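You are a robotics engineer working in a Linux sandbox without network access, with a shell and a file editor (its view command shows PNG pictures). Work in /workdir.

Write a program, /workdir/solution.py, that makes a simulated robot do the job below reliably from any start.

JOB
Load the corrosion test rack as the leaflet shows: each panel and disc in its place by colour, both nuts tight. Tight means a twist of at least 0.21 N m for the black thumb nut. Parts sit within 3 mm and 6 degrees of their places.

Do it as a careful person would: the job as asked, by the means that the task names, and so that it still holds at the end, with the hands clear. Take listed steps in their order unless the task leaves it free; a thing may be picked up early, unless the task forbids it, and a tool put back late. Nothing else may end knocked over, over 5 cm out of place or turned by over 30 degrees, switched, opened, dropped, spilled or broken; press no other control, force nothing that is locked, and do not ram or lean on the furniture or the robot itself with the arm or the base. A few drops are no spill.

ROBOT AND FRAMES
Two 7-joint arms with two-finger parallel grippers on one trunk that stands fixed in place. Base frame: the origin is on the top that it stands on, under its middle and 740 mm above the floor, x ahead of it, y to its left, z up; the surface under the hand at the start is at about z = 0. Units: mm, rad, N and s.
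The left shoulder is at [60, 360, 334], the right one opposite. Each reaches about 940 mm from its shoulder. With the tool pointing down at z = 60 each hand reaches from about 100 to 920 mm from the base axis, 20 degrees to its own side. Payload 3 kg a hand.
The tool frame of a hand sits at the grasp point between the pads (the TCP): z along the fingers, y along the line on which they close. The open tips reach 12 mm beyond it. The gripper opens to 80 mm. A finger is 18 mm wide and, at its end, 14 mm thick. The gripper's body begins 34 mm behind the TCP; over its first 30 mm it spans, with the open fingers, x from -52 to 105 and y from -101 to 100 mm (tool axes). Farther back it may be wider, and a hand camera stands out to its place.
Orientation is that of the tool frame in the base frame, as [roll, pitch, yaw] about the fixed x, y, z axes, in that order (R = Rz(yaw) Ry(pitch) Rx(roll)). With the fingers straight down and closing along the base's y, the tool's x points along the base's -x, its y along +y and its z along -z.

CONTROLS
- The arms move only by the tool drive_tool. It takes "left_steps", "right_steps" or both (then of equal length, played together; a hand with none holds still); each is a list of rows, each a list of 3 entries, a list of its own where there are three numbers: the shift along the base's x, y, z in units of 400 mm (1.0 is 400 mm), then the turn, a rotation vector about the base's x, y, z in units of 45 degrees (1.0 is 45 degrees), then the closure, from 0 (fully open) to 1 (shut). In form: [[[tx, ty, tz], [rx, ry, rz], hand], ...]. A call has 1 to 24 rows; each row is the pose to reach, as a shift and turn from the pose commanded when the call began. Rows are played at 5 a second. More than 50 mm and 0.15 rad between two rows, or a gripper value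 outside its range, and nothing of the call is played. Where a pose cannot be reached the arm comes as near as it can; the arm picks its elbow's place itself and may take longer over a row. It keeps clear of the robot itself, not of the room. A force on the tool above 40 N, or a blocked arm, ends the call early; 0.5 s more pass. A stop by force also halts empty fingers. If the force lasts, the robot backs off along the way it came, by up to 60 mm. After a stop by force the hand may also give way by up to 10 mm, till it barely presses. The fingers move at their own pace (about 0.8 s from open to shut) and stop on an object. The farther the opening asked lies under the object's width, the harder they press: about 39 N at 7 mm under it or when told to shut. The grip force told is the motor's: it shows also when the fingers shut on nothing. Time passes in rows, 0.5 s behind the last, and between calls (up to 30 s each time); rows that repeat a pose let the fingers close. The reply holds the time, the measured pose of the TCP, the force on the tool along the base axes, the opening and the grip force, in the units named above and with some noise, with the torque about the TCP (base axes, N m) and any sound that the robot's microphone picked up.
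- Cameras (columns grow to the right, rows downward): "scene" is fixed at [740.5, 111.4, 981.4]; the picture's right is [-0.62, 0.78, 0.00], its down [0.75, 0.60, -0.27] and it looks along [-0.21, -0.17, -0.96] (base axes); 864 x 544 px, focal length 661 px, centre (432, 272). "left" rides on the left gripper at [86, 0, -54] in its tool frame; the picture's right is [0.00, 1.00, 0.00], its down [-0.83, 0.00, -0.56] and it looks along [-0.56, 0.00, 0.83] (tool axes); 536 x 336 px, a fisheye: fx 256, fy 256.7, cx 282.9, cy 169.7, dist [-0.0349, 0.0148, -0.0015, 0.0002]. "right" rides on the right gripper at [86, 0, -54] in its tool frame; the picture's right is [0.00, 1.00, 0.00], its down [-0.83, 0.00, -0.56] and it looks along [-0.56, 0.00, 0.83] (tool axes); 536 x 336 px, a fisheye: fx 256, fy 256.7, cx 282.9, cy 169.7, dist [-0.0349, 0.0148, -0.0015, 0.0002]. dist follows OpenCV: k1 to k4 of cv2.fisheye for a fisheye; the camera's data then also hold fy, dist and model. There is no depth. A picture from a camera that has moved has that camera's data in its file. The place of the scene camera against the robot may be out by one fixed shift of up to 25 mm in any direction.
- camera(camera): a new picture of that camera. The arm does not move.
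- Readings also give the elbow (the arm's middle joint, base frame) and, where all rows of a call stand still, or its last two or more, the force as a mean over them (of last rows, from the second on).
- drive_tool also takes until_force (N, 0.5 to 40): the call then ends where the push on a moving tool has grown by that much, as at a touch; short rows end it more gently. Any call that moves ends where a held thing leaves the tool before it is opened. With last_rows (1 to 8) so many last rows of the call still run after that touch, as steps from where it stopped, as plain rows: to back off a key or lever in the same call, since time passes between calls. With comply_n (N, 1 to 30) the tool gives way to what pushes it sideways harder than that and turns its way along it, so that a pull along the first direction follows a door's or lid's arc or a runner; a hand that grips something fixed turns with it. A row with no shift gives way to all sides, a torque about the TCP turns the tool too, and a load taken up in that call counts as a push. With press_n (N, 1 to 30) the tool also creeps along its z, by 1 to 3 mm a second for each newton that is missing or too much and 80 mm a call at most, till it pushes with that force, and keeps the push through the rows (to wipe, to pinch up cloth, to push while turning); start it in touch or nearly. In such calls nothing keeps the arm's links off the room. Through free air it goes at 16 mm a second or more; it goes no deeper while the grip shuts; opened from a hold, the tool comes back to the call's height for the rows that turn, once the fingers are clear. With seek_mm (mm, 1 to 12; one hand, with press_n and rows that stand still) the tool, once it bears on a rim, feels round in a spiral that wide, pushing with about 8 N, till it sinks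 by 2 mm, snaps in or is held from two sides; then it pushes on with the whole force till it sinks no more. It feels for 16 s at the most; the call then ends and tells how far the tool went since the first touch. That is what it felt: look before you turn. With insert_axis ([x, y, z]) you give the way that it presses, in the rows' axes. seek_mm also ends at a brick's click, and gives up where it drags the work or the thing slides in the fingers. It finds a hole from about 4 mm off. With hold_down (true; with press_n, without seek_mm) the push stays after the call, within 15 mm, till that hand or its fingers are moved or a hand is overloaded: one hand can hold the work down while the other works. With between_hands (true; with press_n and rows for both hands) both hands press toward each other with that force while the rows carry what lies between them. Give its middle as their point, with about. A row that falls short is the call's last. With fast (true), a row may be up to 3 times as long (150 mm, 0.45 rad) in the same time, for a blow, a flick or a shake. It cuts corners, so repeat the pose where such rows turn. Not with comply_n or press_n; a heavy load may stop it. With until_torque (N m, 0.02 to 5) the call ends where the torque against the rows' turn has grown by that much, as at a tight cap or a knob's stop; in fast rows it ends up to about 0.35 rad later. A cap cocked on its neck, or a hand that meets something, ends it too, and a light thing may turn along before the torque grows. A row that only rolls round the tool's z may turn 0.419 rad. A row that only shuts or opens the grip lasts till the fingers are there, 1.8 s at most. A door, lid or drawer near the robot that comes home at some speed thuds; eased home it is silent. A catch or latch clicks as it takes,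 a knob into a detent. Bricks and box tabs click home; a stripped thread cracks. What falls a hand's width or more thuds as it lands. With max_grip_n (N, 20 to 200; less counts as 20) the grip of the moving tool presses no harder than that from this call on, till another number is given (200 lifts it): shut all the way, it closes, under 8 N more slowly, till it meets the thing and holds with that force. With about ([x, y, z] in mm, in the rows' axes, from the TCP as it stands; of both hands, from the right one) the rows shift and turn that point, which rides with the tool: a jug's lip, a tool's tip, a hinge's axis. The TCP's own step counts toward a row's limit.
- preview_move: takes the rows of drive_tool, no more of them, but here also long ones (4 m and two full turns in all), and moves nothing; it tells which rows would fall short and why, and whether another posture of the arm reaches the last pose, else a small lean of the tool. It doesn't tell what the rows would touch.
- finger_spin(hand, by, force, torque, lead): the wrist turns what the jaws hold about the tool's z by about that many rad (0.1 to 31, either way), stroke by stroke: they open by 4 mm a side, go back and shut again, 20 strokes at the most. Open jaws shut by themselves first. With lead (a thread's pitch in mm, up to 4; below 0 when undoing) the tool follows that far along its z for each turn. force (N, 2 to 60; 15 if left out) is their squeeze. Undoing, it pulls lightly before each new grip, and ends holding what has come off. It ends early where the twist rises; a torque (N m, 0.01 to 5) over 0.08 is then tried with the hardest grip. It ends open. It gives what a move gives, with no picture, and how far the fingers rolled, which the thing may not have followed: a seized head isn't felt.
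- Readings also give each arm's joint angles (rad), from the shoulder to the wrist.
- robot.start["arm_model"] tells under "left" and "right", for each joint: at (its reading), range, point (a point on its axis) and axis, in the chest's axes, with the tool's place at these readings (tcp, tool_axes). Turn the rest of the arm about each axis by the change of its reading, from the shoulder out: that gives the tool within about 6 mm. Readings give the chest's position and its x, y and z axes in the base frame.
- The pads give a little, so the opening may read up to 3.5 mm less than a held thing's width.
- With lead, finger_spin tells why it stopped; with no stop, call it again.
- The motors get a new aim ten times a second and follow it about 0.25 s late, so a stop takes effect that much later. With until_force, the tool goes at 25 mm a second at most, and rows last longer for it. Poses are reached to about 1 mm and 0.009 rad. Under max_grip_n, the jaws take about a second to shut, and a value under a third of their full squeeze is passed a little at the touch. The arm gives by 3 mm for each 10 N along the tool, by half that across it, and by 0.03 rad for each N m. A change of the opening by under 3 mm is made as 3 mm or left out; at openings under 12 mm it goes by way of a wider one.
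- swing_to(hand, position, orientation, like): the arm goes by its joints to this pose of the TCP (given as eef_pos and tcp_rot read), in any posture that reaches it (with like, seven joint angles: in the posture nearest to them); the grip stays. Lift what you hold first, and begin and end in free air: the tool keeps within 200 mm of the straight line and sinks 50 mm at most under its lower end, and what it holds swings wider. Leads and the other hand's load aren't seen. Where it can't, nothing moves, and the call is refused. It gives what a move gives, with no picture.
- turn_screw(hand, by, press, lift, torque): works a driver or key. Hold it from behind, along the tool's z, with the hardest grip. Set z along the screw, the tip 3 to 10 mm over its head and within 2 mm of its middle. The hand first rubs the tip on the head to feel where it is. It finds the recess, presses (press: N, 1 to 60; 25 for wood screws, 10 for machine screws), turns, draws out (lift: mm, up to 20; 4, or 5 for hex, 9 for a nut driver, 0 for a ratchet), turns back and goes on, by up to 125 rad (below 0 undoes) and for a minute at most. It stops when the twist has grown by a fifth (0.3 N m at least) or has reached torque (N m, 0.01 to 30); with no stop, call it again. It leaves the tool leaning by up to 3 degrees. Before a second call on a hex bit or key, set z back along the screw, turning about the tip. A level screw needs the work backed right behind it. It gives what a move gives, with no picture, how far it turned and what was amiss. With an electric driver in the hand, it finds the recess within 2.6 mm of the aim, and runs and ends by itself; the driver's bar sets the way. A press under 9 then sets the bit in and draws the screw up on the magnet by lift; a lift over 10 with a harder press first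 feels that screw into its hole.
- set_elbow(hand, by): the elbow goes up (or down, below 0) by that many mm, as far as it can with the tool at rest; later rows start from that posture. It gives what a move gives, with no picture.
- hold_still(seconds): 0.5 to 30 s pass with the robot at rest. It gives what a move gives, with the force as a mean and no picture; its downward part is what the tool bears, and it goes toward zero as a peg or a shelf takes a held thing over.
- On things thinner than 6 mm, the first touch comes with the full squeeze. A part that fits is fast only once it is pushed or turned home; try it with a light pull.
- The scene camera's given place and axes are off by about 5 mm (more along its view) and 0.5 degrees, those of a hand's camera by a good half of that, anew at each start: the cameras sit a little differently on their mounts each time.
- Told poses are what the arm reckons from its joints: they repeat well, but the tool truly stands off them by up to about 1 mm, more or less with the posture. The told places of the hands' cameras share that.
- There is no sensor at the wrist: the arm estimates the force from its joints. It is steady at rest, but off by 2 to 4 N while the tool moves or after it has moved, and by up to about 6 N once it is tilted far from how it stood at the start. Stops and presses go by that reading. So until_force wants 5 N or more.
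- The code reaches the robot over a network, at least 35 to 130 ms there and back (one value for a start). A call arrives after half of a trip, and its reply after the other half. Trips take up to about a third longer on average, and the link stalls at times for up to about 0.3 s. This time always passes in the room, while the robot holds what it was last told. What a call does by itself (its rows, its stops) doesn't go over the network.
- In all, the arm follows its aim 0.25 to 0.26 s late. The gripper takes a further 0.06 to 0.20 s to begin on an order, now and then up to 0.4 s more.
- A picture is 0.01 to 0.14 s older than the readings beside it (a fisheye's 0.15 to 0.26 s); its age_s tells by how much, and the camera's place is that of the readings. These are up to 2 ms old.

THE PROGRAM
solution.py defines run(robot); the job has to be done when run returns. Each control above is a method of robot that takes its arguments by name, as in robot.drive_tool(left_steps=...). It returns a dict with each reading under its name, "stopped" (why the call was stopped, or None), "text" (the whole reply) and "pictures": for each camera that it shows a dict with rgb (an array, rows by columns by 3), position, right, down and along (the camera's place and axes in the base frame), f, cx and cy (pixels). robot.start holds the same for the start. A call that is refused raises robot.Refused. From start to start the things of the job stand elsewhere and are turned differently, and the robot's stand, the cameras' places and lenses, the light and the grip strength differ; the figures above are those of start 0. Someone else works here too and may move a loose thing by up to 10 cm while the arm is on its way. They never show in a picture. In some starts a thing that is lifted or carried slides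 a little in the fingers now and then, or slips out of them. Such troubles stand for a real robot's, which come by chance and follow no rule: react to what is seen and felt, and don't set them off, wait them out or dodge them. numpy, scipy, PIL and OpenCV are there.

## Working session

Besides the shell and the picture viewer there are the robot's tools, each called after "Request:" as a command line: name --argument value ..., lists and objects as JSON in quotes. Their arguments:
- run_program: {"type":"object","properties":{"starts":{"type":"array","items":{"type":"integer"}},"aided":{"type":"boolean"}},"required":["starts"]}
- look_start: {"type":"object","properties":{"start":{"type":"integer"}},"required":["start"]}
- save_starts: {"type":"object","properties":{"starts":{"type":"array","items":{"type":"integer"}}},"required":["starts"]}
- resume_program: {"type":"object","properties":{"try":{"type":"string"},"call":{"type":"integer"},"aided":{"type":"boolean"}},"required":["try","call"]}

Start 0 reads:
t: 0.0
left_eef_pos: [515.0, 219.8, 281.7]
left_tcp_rot: [3.142, 0.0, -3.14]
left_contact_force: [0.0, 0.0, 0.0]
left_torque: [0.0, 0.0, 0.0]
left_finger_gap: 80.0
left_gripper_force: 0.2
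left_joint angles: [0.216, -0.152, 0.08, 2.381, 0.016, 0.911, 0.288]
left_elbow: [91.1, 345.9, 659.1]
right_eef_pos: [566.1, -211.7, 320.2]
right_tcp_rot: [3.142, 0.0, 3.141]
right_contact_force: [0.0, 0.0, 0.0]
right_torque: [0.0, 0.0, 0.0]
right_finger_gap: 80.0
right_gripper_force: 0.0
right_joint angles: [0.197, -0.047, 0.087, 2.157, 0.005, 1.03, 0.281]
right_elbow: [124.0, -340.0, 654.0]
chest position: [0.0, -0.0, 333.9]
chest axes: [[1.0, 0.0, 0.0], [0.0, 1.0, 0.0], [0.0, 0.0, 1.0]]
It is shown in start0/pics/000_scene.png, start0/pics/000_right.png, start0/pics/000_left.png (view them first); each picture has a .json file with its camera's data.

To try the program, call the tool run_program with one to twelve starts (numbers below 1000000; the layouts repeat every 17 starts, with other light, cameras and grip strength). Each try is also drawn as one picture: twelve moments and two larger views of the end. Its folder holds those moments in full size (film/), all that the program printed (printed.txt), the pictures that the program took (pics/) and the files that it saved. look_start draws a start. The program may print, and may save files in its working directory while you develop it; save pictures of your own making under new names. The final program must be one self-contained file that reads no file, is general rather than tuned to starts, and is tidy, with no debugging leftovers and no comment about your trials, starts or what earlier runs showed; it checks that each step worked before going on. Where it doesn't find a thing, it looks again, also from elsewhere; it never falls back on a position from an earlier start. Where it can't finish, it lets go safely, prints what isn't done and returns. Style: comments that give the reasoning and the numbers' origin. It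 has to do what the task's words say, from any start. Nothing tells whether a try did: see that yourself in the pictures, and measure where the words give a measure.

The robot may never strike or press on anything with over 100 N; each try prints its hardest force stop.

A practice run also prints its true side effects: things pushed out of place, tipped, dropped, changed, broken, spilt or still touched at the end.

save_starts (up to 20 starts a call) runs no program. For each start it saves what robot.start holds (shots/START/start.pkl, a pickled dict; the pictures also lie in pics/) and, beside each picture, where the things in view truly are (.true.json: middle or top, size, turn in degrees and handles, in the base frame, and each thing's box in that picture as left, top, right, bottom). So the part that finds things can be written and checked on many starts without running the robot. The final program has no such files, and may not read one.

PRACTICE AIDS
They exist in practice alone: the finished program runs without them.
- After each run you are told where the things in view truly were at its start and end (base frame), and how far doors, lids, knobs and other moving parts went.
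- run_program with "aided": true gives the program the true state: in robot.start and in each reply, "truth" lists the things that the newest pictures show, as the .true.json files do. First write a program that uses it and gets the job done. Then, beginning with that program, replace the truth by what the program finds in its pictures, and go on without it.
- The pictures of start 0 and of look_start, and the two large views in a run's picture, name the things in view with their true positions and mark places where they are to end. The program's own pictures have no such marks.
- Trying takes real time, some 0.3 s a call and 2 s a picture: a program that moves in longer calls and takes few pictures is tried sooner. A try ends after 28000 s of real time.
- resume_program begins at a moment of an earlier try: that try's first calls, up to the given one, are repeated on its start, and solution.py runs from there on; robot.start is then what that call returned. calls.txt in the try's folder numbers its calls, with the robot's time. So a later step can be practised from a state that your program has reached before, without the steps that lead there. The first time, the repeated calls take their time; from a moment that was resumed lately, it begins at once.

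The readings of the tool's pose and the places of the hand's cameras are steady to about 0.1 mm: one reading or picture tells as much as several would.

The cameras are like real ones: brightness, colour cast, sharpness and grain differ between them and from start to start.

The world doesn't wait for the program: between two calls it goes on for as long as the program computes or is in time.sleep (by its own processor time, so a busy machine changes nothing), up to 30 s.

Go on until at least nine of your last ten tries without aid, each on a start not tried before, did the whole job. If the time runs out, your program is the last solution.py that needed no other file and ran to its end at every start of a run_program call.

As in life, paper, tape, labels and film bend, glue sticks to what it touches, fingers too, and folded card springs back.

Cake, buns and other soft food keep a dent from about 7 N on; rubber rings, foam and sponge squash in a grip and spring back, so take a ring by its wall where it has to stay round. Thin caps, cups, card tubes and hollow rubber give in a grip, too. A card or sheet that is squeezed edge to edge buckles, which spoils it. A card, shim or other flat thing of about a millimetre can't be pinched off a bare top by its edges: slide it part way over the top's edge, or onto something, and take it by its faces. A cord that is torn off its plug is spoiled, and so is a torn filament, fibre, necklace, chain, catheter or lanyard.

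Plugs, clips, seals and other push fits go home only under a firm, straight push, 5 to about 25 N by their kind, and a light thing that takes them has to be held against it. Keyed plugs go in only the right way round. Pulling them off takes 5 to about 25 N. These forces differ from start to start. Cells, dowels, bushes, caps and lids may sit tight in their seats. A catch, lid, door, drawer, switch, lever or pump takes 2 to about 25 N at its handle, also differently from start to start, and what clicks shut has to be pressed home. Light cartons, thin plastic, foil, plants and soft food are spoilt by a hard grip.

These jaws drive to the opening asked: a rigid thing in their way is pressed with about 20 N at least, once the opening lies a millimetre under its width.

```bash
cd /workdir; ls -laR . | head -50; cat start0/pics/*.json; nproc; free -g; python3 -c "import cv2, scipy, numpy, sys; print(cv2.__version__, scipy.__version__, numpy.__version__, sys.version)"
```

```text
.:
total 16
drwxr-xr-x  4 agent agent 4096 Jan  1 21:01 .
drwxr-xr-x 22 root  root  4096 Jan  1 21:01 ..
drwxr-xr-x  2 agent agent 4096 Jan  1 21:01 pics
drwxr-xr-x  3 agent agent 4096 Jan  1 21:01 start0

./pics:
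total 8
drwxr-xr-x 2 agent agent 4096 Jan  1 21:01 .
drwxr-xr-x 4 agent agent 4096 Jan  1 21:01 ..

./start0:
total 12
drwxr-xr-x 3 agent agent 4096 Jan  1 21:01 .
drwxr-xr-x 4 agent agent 4096 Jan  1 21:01 ..
drwxr-xr-x 2 agent agent 4096 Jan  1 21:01 pics

./start0/pics:
total 1424
drwxr-xr-x 2 agent agent   4096 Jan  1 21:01 .
drwxr-xr-x 3 agent agent   4096 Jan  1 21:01 ..
-rw-r--r-- 1 agent agent    271 Jan  1  1970 000_left.json
-rw-r--r-- 1 agent agent 334581 Jan  1  1970 000_left.png
-rw-r--r-- 1 agent agent    268 Jan  1  1970 000_right.json
-rw-r--r-- 1 agent agent 306156 Jan  1  1970 000_right.png
-rw-r--r-- 1 agent agent    193 Jan  1  1970 000_scene.json
-rw-r--r-- 1 agent agent 793864 Jan  1  1970 000_scene.png
{"position": [427.9, 219.6, 335.6], "right": [0.0006, 1.0, -0.0005], "down": [0.8271, -0.0002, 0.5621], "along": [0.5621, -0.0007, -0.8271], "f": 256.0, "cx": 282.9, "cy": 169.7, "fy": 256.7, "dist": [-0.0349, 0.0148, -0.0015, 0.0002], "model": "fisheye", "age_s": 0.178}{"position": [480.1, -211.5, 374.2], "right": [0.0014, 1.0, 0.0], "down": [0.8269, -0.0012, 0.5624], "along": [0.5624, -0.0008, -0.8269], "f": 256.0, "cx": 282.9, "cy": 169.7, "fy": 256.7, "dist": [-0.0349, 0.0148, -0.0015, 0.0002], "model": "fisheye", "age_s": 0.251}{"position": [740.5, 111.4, 981.4], "right": [-0.622, 0.783, 0.0], "down": [0.7534, 0.5985, -0.2726], "along": [-0.2134, -0.1695, -0.9621], "f": 660.6, "cx": 432.0, "cy": 272.0, "age_s": 0.091}2
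               total        used        free      shared  buff/cache   available
Mem:               3           0           3           0           0           3
Swap:              0           0           0
4.12.0 1.16.1 2.3.5 3.13.15 (main, Aug  5 2026, 12:25:43) [GCC 15.3.0]
```

View /workdir/start0/pics/000_scene.png

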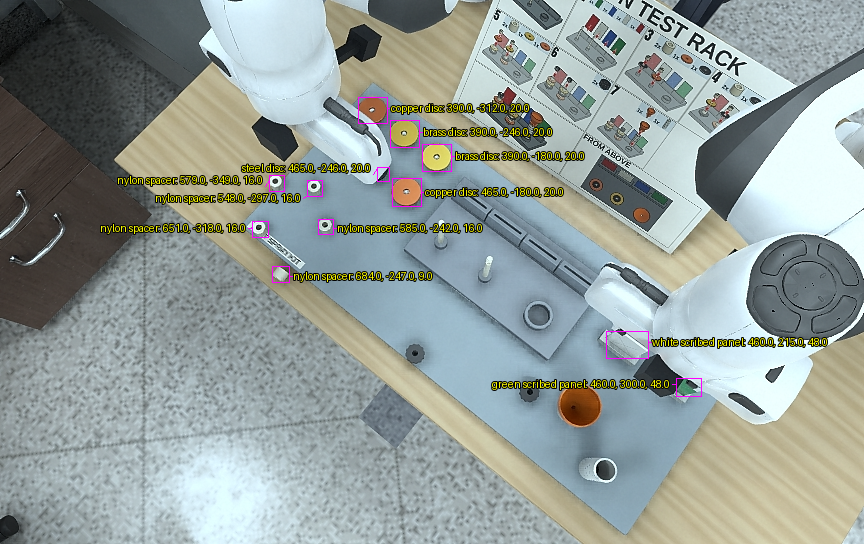

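View /workdir/start0/pics/000_right.png

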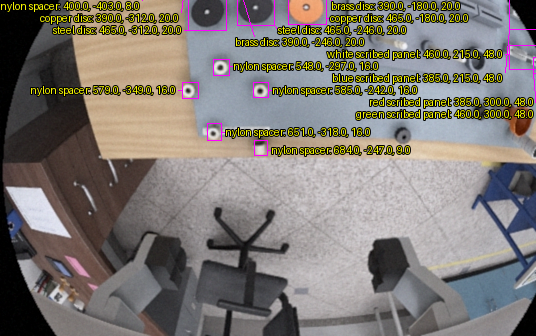

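View /workdir/start0/pics/000_left.png

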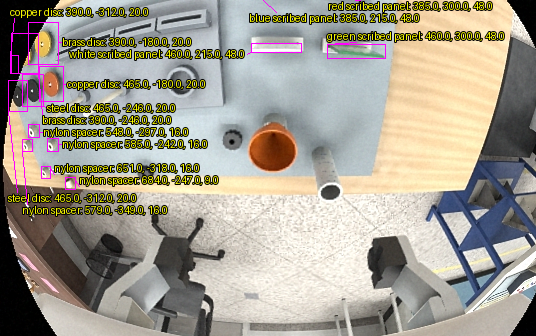

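Request:
save_starts --starts '[0,1,2,3,4,5,6,7,8,9,10,11,12,13,14,15,16]'

```text
shots/0: start.pkl, pics/000_scene.true.json, pics/000_right.true.json, pics/000_left.true.json
shots/1: start.pkl, pics/000_scene.true.json, pics/000_right.true.json, pics/000_left.true.json
shots/2: start.pkl, pics/000_scene.true.json, pics/000_right.true.json, pics/000_left.true.json
shots/3: start.pkl, pics/000_scene.true.json, pics/000_right.true.json, pics/000_left.true.json
shots/4: start.pkl, pics/000_scene.true.json, pics/000_right.true.json, pics/000_left.true.json
shots/5: start.pkl, pics/000_scene.true.json, pics/000_right.true.json, pics/000_left.true.json
shots/6: start.pkl, pics/000_scene.true.json, pics/000_right.true.json, pics/000_left.true.json
shots/7: start.pkl, pics/000_scene.true.json, pics/000_right.true.json, pics/000_left.true.json
shots/8: start.pkl, pics/000_scene.true.json, pics/000_right.true.json, pics/000_left.true.json
shots/9: start.pkl, pics/000_scene.true.json, pics/000_right.true.json, pics/000_left.true.json
shots/10: start.pkl, pics/000_scene.true.json, pics/000_right.true.json, pics/000_left.true.json
shots/11: start.pkl, pics/000_scene.true.json, pics/000_right.true.json, pics/000_left.true.json
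shots/12: start.pkl, pics/000_scene.true.json, pics/000_right.true.json, pics/000_left.true.json
shots/13: start.pkl, pics/000_scene.true.json, pics/000_right.true.json, pics/000_left.true.json
shots/14: start.pkl, pics/000_scene.true.json, pics/000_right.true.json, pics/000_left.true.json
shots/15: start.pkl, pics/000_scene.true.json, pics/000_right.true.json, pics/000_left.true.json
shots/16: start.pkl, pics/000_scene.true.json, pics/000_right.true.json, pics/000_left.true.json
```

Request:
look_start --start 1

```text
t: 0.0
left_eef_pos: [507.9, 187.5, 340.0]
left_tcp_rot: [-3.14, 0.0, -3.142]
left_contact_force: [0.0, 0.0, 0.0]
left_torque: [0.0, 0.0, 0.0]
left_finger_gap: 80.0
left_gripper_force: 0.0
left_joint angles: [0.243, -0.209, 0.119, 2.283, 0.03, 1.066, 0.344]
left_elbow: [72.0, 347.0, 659.8]
right_eef_pos: [482.0, -180.2, 255.6]
right_tcp_rot: [-3.142, 0.0, 3.141]
right_contact_force: [0.0, 0.0, 0.0]
right_torque: [0.0, 0.0, 0.0]
right_finger_gap: 80.0
right_gripper_force: 0.0
right_joint angles: [0.307, -0.162, 0.094, 2.468, 0.021, 0.834, 0.386]
right_elbow: [86.1, -344.0, 658.9]
chest position: [0.1, 0.0, 334.0]
chest axes: [[1.0, 0.0, 0.0], [0.0, 1.0, 0.0], [0.0, 0.0, 1.0]]
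pictures: runs/002_start1/pics/000_scene.png, runs/002_start1/pics/000_right.png, runs/002_start1/pics/000_left.png
```

```bash
cd /workdir; ls -R shots/0 runs; cat shots/0/pics/000_scene.true.json; python3 -c "
import pickle
d=pickle.load(open('shots/0/start.pkl','rb'))
for k,v in d.items():
    if k!='pictures': print(k, v)
    else:
        for c,p in v.items(): print(c,{a:(b if a!='rgb' else b.shape) for a,b in p.items()})
"
```

```text
runs:
002_start1

runs/002_start1:
pics

runs/002_start1/pics:
000_left.json
000_left.png
000_right.json
000_right.png
000_scene.json
000_scene.png

shots/0:
pics
start.pkl

shots/0/pics:
000_left.json
000_left.png
000_left.true.json
000_right.json
000_right.png
000_right.true.json
000_scene.json
000_scene.png
000_scene.true.json
{"time_s": 0.0, "things": [{"name": "steel disc", "centre": [465.0, -246.0, 20.0], "size": [46.0, 46.0, 5.0], "yaw": 90.0, "tilt": 0, "foot_top_z": [17.0, 22.0], "box": [377, 167, 389, 181]}, {"name": "nylon spacer", "centre": [400.0, -403.0, 8.0], "size": [20.0, 20.0, 16.0], "yaw": -45.0, "tilt": 0, "foot_top_z": [0.0, 16.0]}, {"name": "copper disc", "centre": [390.0, -312.0, 20.0], "size": [46.0, 46.0, 5.0], "yaw": 90.0, "tilt": 0, "foot_top_z": [17.0, 22.0], "box": [358, 97, 387, 123]}, {"name": "nylon spacer", "centre": [548.0, -297.0, 16.0], "size": [20.0, 20.0, 16.0], "yaw": -133.0, "tilt": 0, "foot_top_z": [8.0, 24.0], "box": [307, 180, 322, 196]}, {"name": "brass disc", "centre": [390.0, -180.0, 20.0], "size": [46.0, 46.0, 5.0], "yaw": 90.0, "tilt": 0, "foot_top_z": [17.0, 22.0], "box": [422, 144, 451, 171]}, {"name": "nylon spacer", "centre": [651.0, -318.0, 16.0], "size": [20.0, 20.0, 16.0], "yaw": -135.0, "tilt": 0, "foot_top_z": [8.0, 24.0], "box": [252, 221, 268, 237]}, {"name": "steel disc", "centre":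 [465.0, -312.0, 20.0], "size": [46.0, 46.0, 5.0], "yaw": 90.0, "tilt": 0, "foot_top_z": [17.0, 22.0]}, {"name": "nylon spacer", "centre": [579.0, -349.0, 16.0], "size": [20.0, 20.0, 16.0], "yaw": -101.0, "tilt": 0, "foot_top_z": [8.0, 24.0], "box": [269, 175, 284, 191]}, {"name": "copper disc", "centre": [465.0, -180.0, 20.0], "size": [46.0, 46.0, 5.0], "yaw": 90.0, "tilt": 0, "foot_top_z": [17.0, 22.0], "box": [392, 178, 421, 206]}, {"name": "nylon spacer", "centre": [684.0, -247.0, 9.0], "size": [20.0, 20.0, 16.0], "yaw": -86.0, "tilt": 90, "foot_top_z": [-4.0, 22.0], "box": [272, 266, 289, 282]}, {"name": "brass disc", "centre": [390.0, -246.0, 20.0], "size": [46.0, 46.0, 5.0], "yaw": 90.0, "tilt": 0, "foot_top_z": [17.0, 22.0], "box": [390, 120, 419, 147]}, {"name": "nylon spacer", "centre": [585.0, -242.0, 16.0], "size": [20.0, 20.0, 16.0], "yaw": 155.0, "tilt": 0, "foot_top_z": [8.0, 24.0], "box": [318, 219, 333, 234]}, {"name": "red scribed panel", "centre": [385.0, 300.0, 48.0], "size": [48.0, 3.0, 80.0], "yaw": 90.0, "tilt": 0, "foot_top_z": [8.0, 88.0]}, {"name": "white scribed panel", "centre": [460.0, 215.0, 48.0], "size": [48.0, 3.0, 80.0], "yaw": 90.0, "tilt": 0, "foot_top_z": [8.0, 88.0], "box": [606, 331, 648, 358]}, {"name": "blue scribed panel", "centre": [385.0, 215.0, 48.0], "size": [48.0, 3.0, 80.0], "yaw": 90.0, "tilt": 0, "foot_top_z": [8.0, 88.0]}, {"name": "green scribed panel", "centre": [460.0, 300.0, 48.0], "size": [48.0, 3.0, 80.0], "yaw": 90.0, "tilt": 0, "foot_top_z": [8.0, 88.0], "box": [676, 378, 701, 396]}]}stopped None
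text t: 0.0
left_eef_pos: [515.0, 219.8, 281.7]
left_tcp_rot: [3.142, 0.0, -3.14]
left_contact_force: [0.0, 0.0, 0.0]
left_torque: [0.0, 0.0, 0.0]
left_finger_gap: 80.0
left_gripper_force: 0.2
left_joint angles: [0.216, -0.152, 0.08, 2.381, 0.016, 0.911, 0.288]
left_elbow: [91.1, 345.9, 659.1]
right_eef_pos: [566.1, -211.7, 320.2]
right_tcp_rot: [3.142, 0.0, 3.141]
right_contact_force: [0.0, 0.0, 0.0]
right_torque: [0.0, 0.0, 0.0]
right_finger_gap: 80.0
right_gripper_force: 0.0
right_joint angles: [0.197, -0.047, 0.087, 2.157, 0.005, 1.03, 0.281]
right_elbow: [124.0, -340.0, 654.0]
chest position: [0.0, -0.0, 333.9]
chest axes: [[1.0, 0.0, 0.0], [0.0, 1.0, 0.0], [0.0, 0.0, 1.0]]
t 0.0
left_eef_pos [515.0, 219.8, 281.7]
left_tcp_rot [3.142, 0.0, -3.14]
left_contact_force [0.0, 0.0, 0.0]
left_torque [0.0, 0.0, 0.0]
left_finger_gap 80.0
left_gripper_force 0.2
left_joint angles [0.216, -0.152, 0.08, 2.381, 0.016, 0.911, 0.288]
left_elbow [91.1, 345.9, 659.1]
right_eef_pos [566.1, -211.7, 320.2]
right_tcp_rot [3.142, 0.0, 3.141]
right_contact_force [0.0, 0.0, 0.0]
right_torque [0.0, 0.0, 0.0]
right_finger_gap 80.0
right_gripper_force 0.0
right_joint angles [0.197, -0.047, 0.087, 2.157, 0.005, 1.03, 0.281]
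right_elbow [124.0, -340.0, 654.0]
chest position [0.0, -0.0, 333.9]
chest axes [[1.0, 0.0, 0.0], [0.0, 1.0, 0.0], [0.0, 0.0, 1.0]]
scene {'position': array([740.5, 111.4, 981.4]), 'right': array([-0.622,  0.783,  0.   ]), 'down': array([ 0.7534,  0.5985, -0.2726]), 'along': array([-0.2134, -0.1695, -0.9621]), 'f': 660.6, 'cx': 432.0, 'cy': 272.0, 'age_s': 0.091, 'rgb': (544, 864, 3)}
right {'position': array([ 480.1, -211.5,  374.2]), 'right': array([0.0014, 1.    , 0.    ]), 'down': array([ 0.8269, -0.0012,  0.5624]), 'along': array([ 5.624e-01, -8.000e-04, -8.269e-01]), 'f': 256.0, 'cx': 282.9, 'cy': 169.7, 'fy': 256.7, 'dist': array([-0.0349,  0.0148, -0.0015,  0.0002]), 'model': 'fisheye', 'age_s': 0.251, 'rgb': (336, 536, 3)}
left {'position': array([427.9, 219.6, 335.6]), 'right': array([ 6.e-04,  1.e+00, -5.e-04]), 'down': array([ 8.271e-01, -2.000e-04,  5.621e-01]), 'along': array([ 5.621e-01, -7.000e-04, -8.271e-01]), 'f': 256.0, 'cx': 282.9, 'cy': 169.7, 'fy': 256.7, 'dist': array([-0.0349,  0.0148, -0.0015,  0.0002]), 'model': 'fisheye', 'age_s': 0.178, 'rgb': (336, 536, 3)}
arm_model {'left': {'at': [0.21677, -0.15115, 0.08116, 2.38133, 0.01518, 0.91106, 0.2885], 'range': [[-2.86234, 2.86234], [-1.72788, 1.72788], [-2.86234, 2.86234], [0.10472, 3.03687], [-2.86234, 2.86234], [-0.57596, 3.12414], [-3.64774, 2.07694]], 'point': [[60.0, 360.0, 0.0], [60.0, 360.0, 0.0], [13.5, 370.2, 312.4], [91.5, 346.2, 324.8], [430.6, 244.6, 154.6], [430.6, 244.6, 154.6], [515.0, 219.7, 47.6]], 'axis': [[0.0, 0.0, -1.0], [0.215, 0.9766, 0.0], [0.1471, -0.0324, -0.9886], [0.2926, 0.9562, 0.0122], [-0.7577, 0.224, 0.6129], [0.2837, 0.9589, 0.0002], [-0.0001, -0.0002, 1.0]], 'slides': [False, False, False, False, False, False, False], 'tcp': [515.0, 219.7, -52.4], 'tool_axes': [[-1.0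, -0.0009, -0.0001], [-0.0009, 1.0, 0.0002], [0.0001, 0.0002, -1.0]]}, 'right': {'at': [0.19652, -0.0473, 0.08727, 2.1574, 0.00524, 1.03062, 0.281], 'range': [[-2.86234, 2.86234], [-1.72788, 1.72788], [-2.86234, 2.86234], [0.10472, 3.03687], [-2.86234, 2.86234], [-0.57596, 3.12414], [-3.64774, 2.07694]], 'point': [[60.0, -360.0, 0.0], [60.0, -360.0, 0.0], [45.4, -362.9, 315.7], [124.5, -339.8, 319.6], [481.6, -236.2, 193.1], [481.6, -236.2, 193.1], [566.2, -211.8, 86.1]], 'axis': [[0.0, 0.0, 1.0], [-0.1953, 0.9807, 0.0], [-0.0463, -0.0092, 0.9989], [-0.2799, 0.96, -0.0041], [0.8242, 0.2381, -0.5138], [-0.2773, 0.9608, 0.0004], [0.0005, 0.0006, -1.0]], 'slides': [False, False, False, False, False, False, False], 'tcp': [566.2, -211.7, -13.9], 'tool_axes': [[-1.0, 0.0, -0.0005], [0.0, 1.0, 0.0006], [0.0005, 0.0006, -1.0]]}}
```

View /workdir/runs/002_start1/pics/000_scene.png

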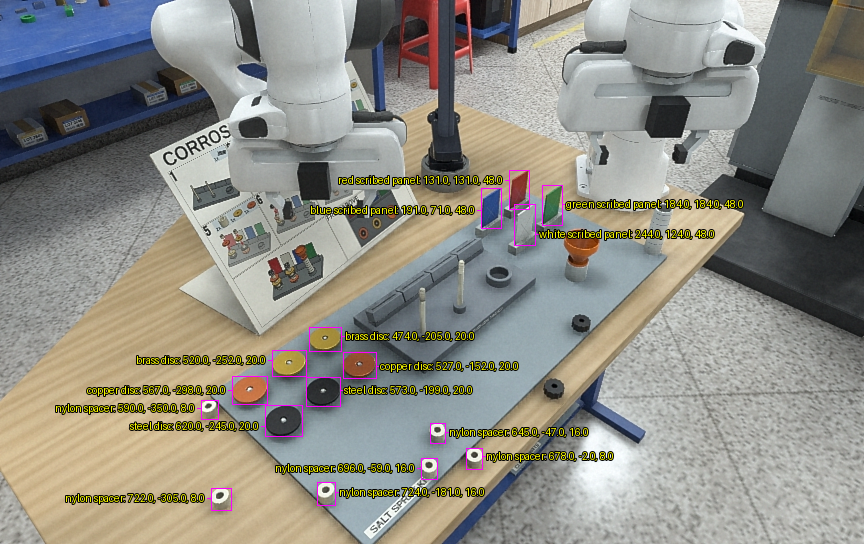

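```bash
cd /workdir; mkdir -p v; cat > tools.py <<'E'
import pickle, json, numpy as np, cv2
def load(s): return pickle.load(open(f'/workdir/shots/{s}/start.pkl','rb'))
def truth(s): return json.load(open(f'/workdir/shots/{s}/pics/000_scene.true.json'))['things']
def save(name, rgb): cv2.imwrite('/workdir/v/'+name, np.ascontiguousarray(rgb[...,::-1]))
E
python3 -c "
from tools import *
ims=[]
for s in range(17):
    d=load(s); p=d['pictures']['scene']
    print(s, list(d['pictures']), p['position'], p['along'], p['f'], p['rgb'].shape, d['left_eef_pos'], d['right_eef_pos'], d['chest position'])
    im=p['rgb'].copy(); cv2.putText(im,str(s),(10,40),0,1.4,(255,0,0),3); ims.append(cv2.resize(im,(864,544)))
while len(ims)%4: ims.append(ims[0]*0)
for k in range(5):
    a=ims[4*k:4*k+4]
    save(f'm{k}.png', np.vstack([np.hstack(a[:2]),np.hstack(a[2:])]))
"
```

```text
0 ['scene', 'right', 'left'] [740.5 111.4 981.4] [-0.2134 -0.1695 -0.9621] 660.6 (544, 864, 3) [515.0, 219.8, 281.7] [566.1, -211.7, 320.2] [0.0, -0.0, 333.9]
1 ['scene', 'right', 'left'] [1148.3  -58.5  695. ] [-0.7715  0.0282 -0.6356] 621.6 (544, 864, 3) [507.9, 187.5, 340.0] [482.0, -180.2, 255.6] [0.1, 0.0, 334.0]
2 ['scene', 'right', 'left'] [1199.8 -214.5  661.1] [-0.7509  0.2477 -0.6122] 573.3 (544, 864, 3) [654.8, 240.2, 342.6] [498.5, -239.6, 309.4] [-0.0, -0.0, 334.1]
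3 ['scene', 'right', 'left'] [ 925.8 -868.2  604. ] [-0.4695  0.6642 -0.5818] 609.5 (544, 864, 3) [485.5, 19.0, 334.6] [432.5, -496.7, 254.0] [-0.0, -0.0, 334.0]
4 ['scene', 'right', 'left'] [ 748.6 -229.5  998.1] [-0.2794  0.1398 -0.9499] 615.1 (544, 864, 3) [650.8, 162.2, 308.8] [542.9, -421.2, 260.9] [-0.1, 0.0, 334.0]
5 ['scene', 'right', 'left'] [371.  628.2 717.4] [ 0.0387 -0.7065 -0.7067] 626.8 (544, 864, 3) [678.4, 138.7, 316.3] [459.7, -318.8, 297.0] [-0.1, -0.0, 334.0]
6 ['scene', 'right', 'left'] [1213.8 -836.3  885.3] [-0.5652  0.538  -0.6254] 747.3 (544, 864, 3) [542.9, 94.4, 340.1] [518.5, -414.4, 354.6] [-0.0, 0.0, 333.9]
7 ['scene', 'right', 'left'] [228.4 662.2 664.6] [ 0.1482 -0.7284 -0.669 ] 580.3 (544, 864, 3) [542.8, 189.9, 289.7] [550.6, -223.0, 259.8] [-0.1, 0.1, 334.1]
8 ['scene', 'right', 'left'] [1019.4  -61.3  858.9] [-0.6112  0.0541 -0.7896] 562.3 (544, 864, 3) [649.8, 242.1, 288.4] [516.7, -311.7, 269.3] [-0.0, -0.1, 333.9]
9 ['scene', 'right', 'left'] [1245.1 -171.1 1057.6] [-0.6478  0.0629 -0.7592] 738.1 (544, 864, 3) [578.9, 125.6, 252.7] [508.4, -316.2, 296.1] [-0.2, 0.0, 334.1]
10 ['scene', 'right', 'left'] [ 1215.4 -1297.1  1076.8] [-0.4132  0.6911 -0.593 ] 747.3 (544, 864, 3) [520.1, 148.4, 299.7] [508.0, -304.8, 338.7] [0.0, -0.1, 333.9]
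11 ['scene', 'right', 'left'] [1180.5  782.2  774.3] [-0.55  -0.624 -0.555] 747.3 (544, 864, 3) [511.2, 160.4, 351.3] [506.1, -284.3, 297.6] [0.1, 0.1, 333.9]
12 ['scene', 'right', 'left'] [1450.2 -138.3  865.7] [-0.7839  0.0776 -0.616 ] 747.3 (544, 864, 3) [528.1, 208.4, 260.3] [482.5, -269.6, 288.0] [0.1, 0.1, 334.0]
13 ['scene', 'right', 'left'] [1292.3 -801.6  804.2] [-0.605   0.5978 -0.526 ] 747.3 (544, 864, 3) [576.3, 267.0, 313.3] [571.3, -244.4, 302.6] [0.0, -0.0, 334.0]
14 ['scene', 'right', 'left'] [1495.7 -192.4  834.9] [-0.8005  0.0895 -0.5926] 747.3 (544, 864, 3) [566.8, 159.0, 284.3] [493.2, -265.2, 282.8] [-0.0, -0.0, 334.0]
15 ['scene', 'right', 'left'] [876.5 305.2 742. ] [-0.4329 -0.5185 -0.7374] 585.9 (544, 864, 3) [482.1, -56.1, 270.6] [374.6, -371.4, 260.6] [-0.0, -0.1, 334.0]
16 ['scene', 'right', 'left'] [1200.8 -265.9  634.9] [-0.7592  0.2289 -0.6092] 555.1 (544, 864, 3) [538.4, 190.9, 267.2] [490.9, -280.9, 274.8] [-0.2, -0.1, 333.9]
```

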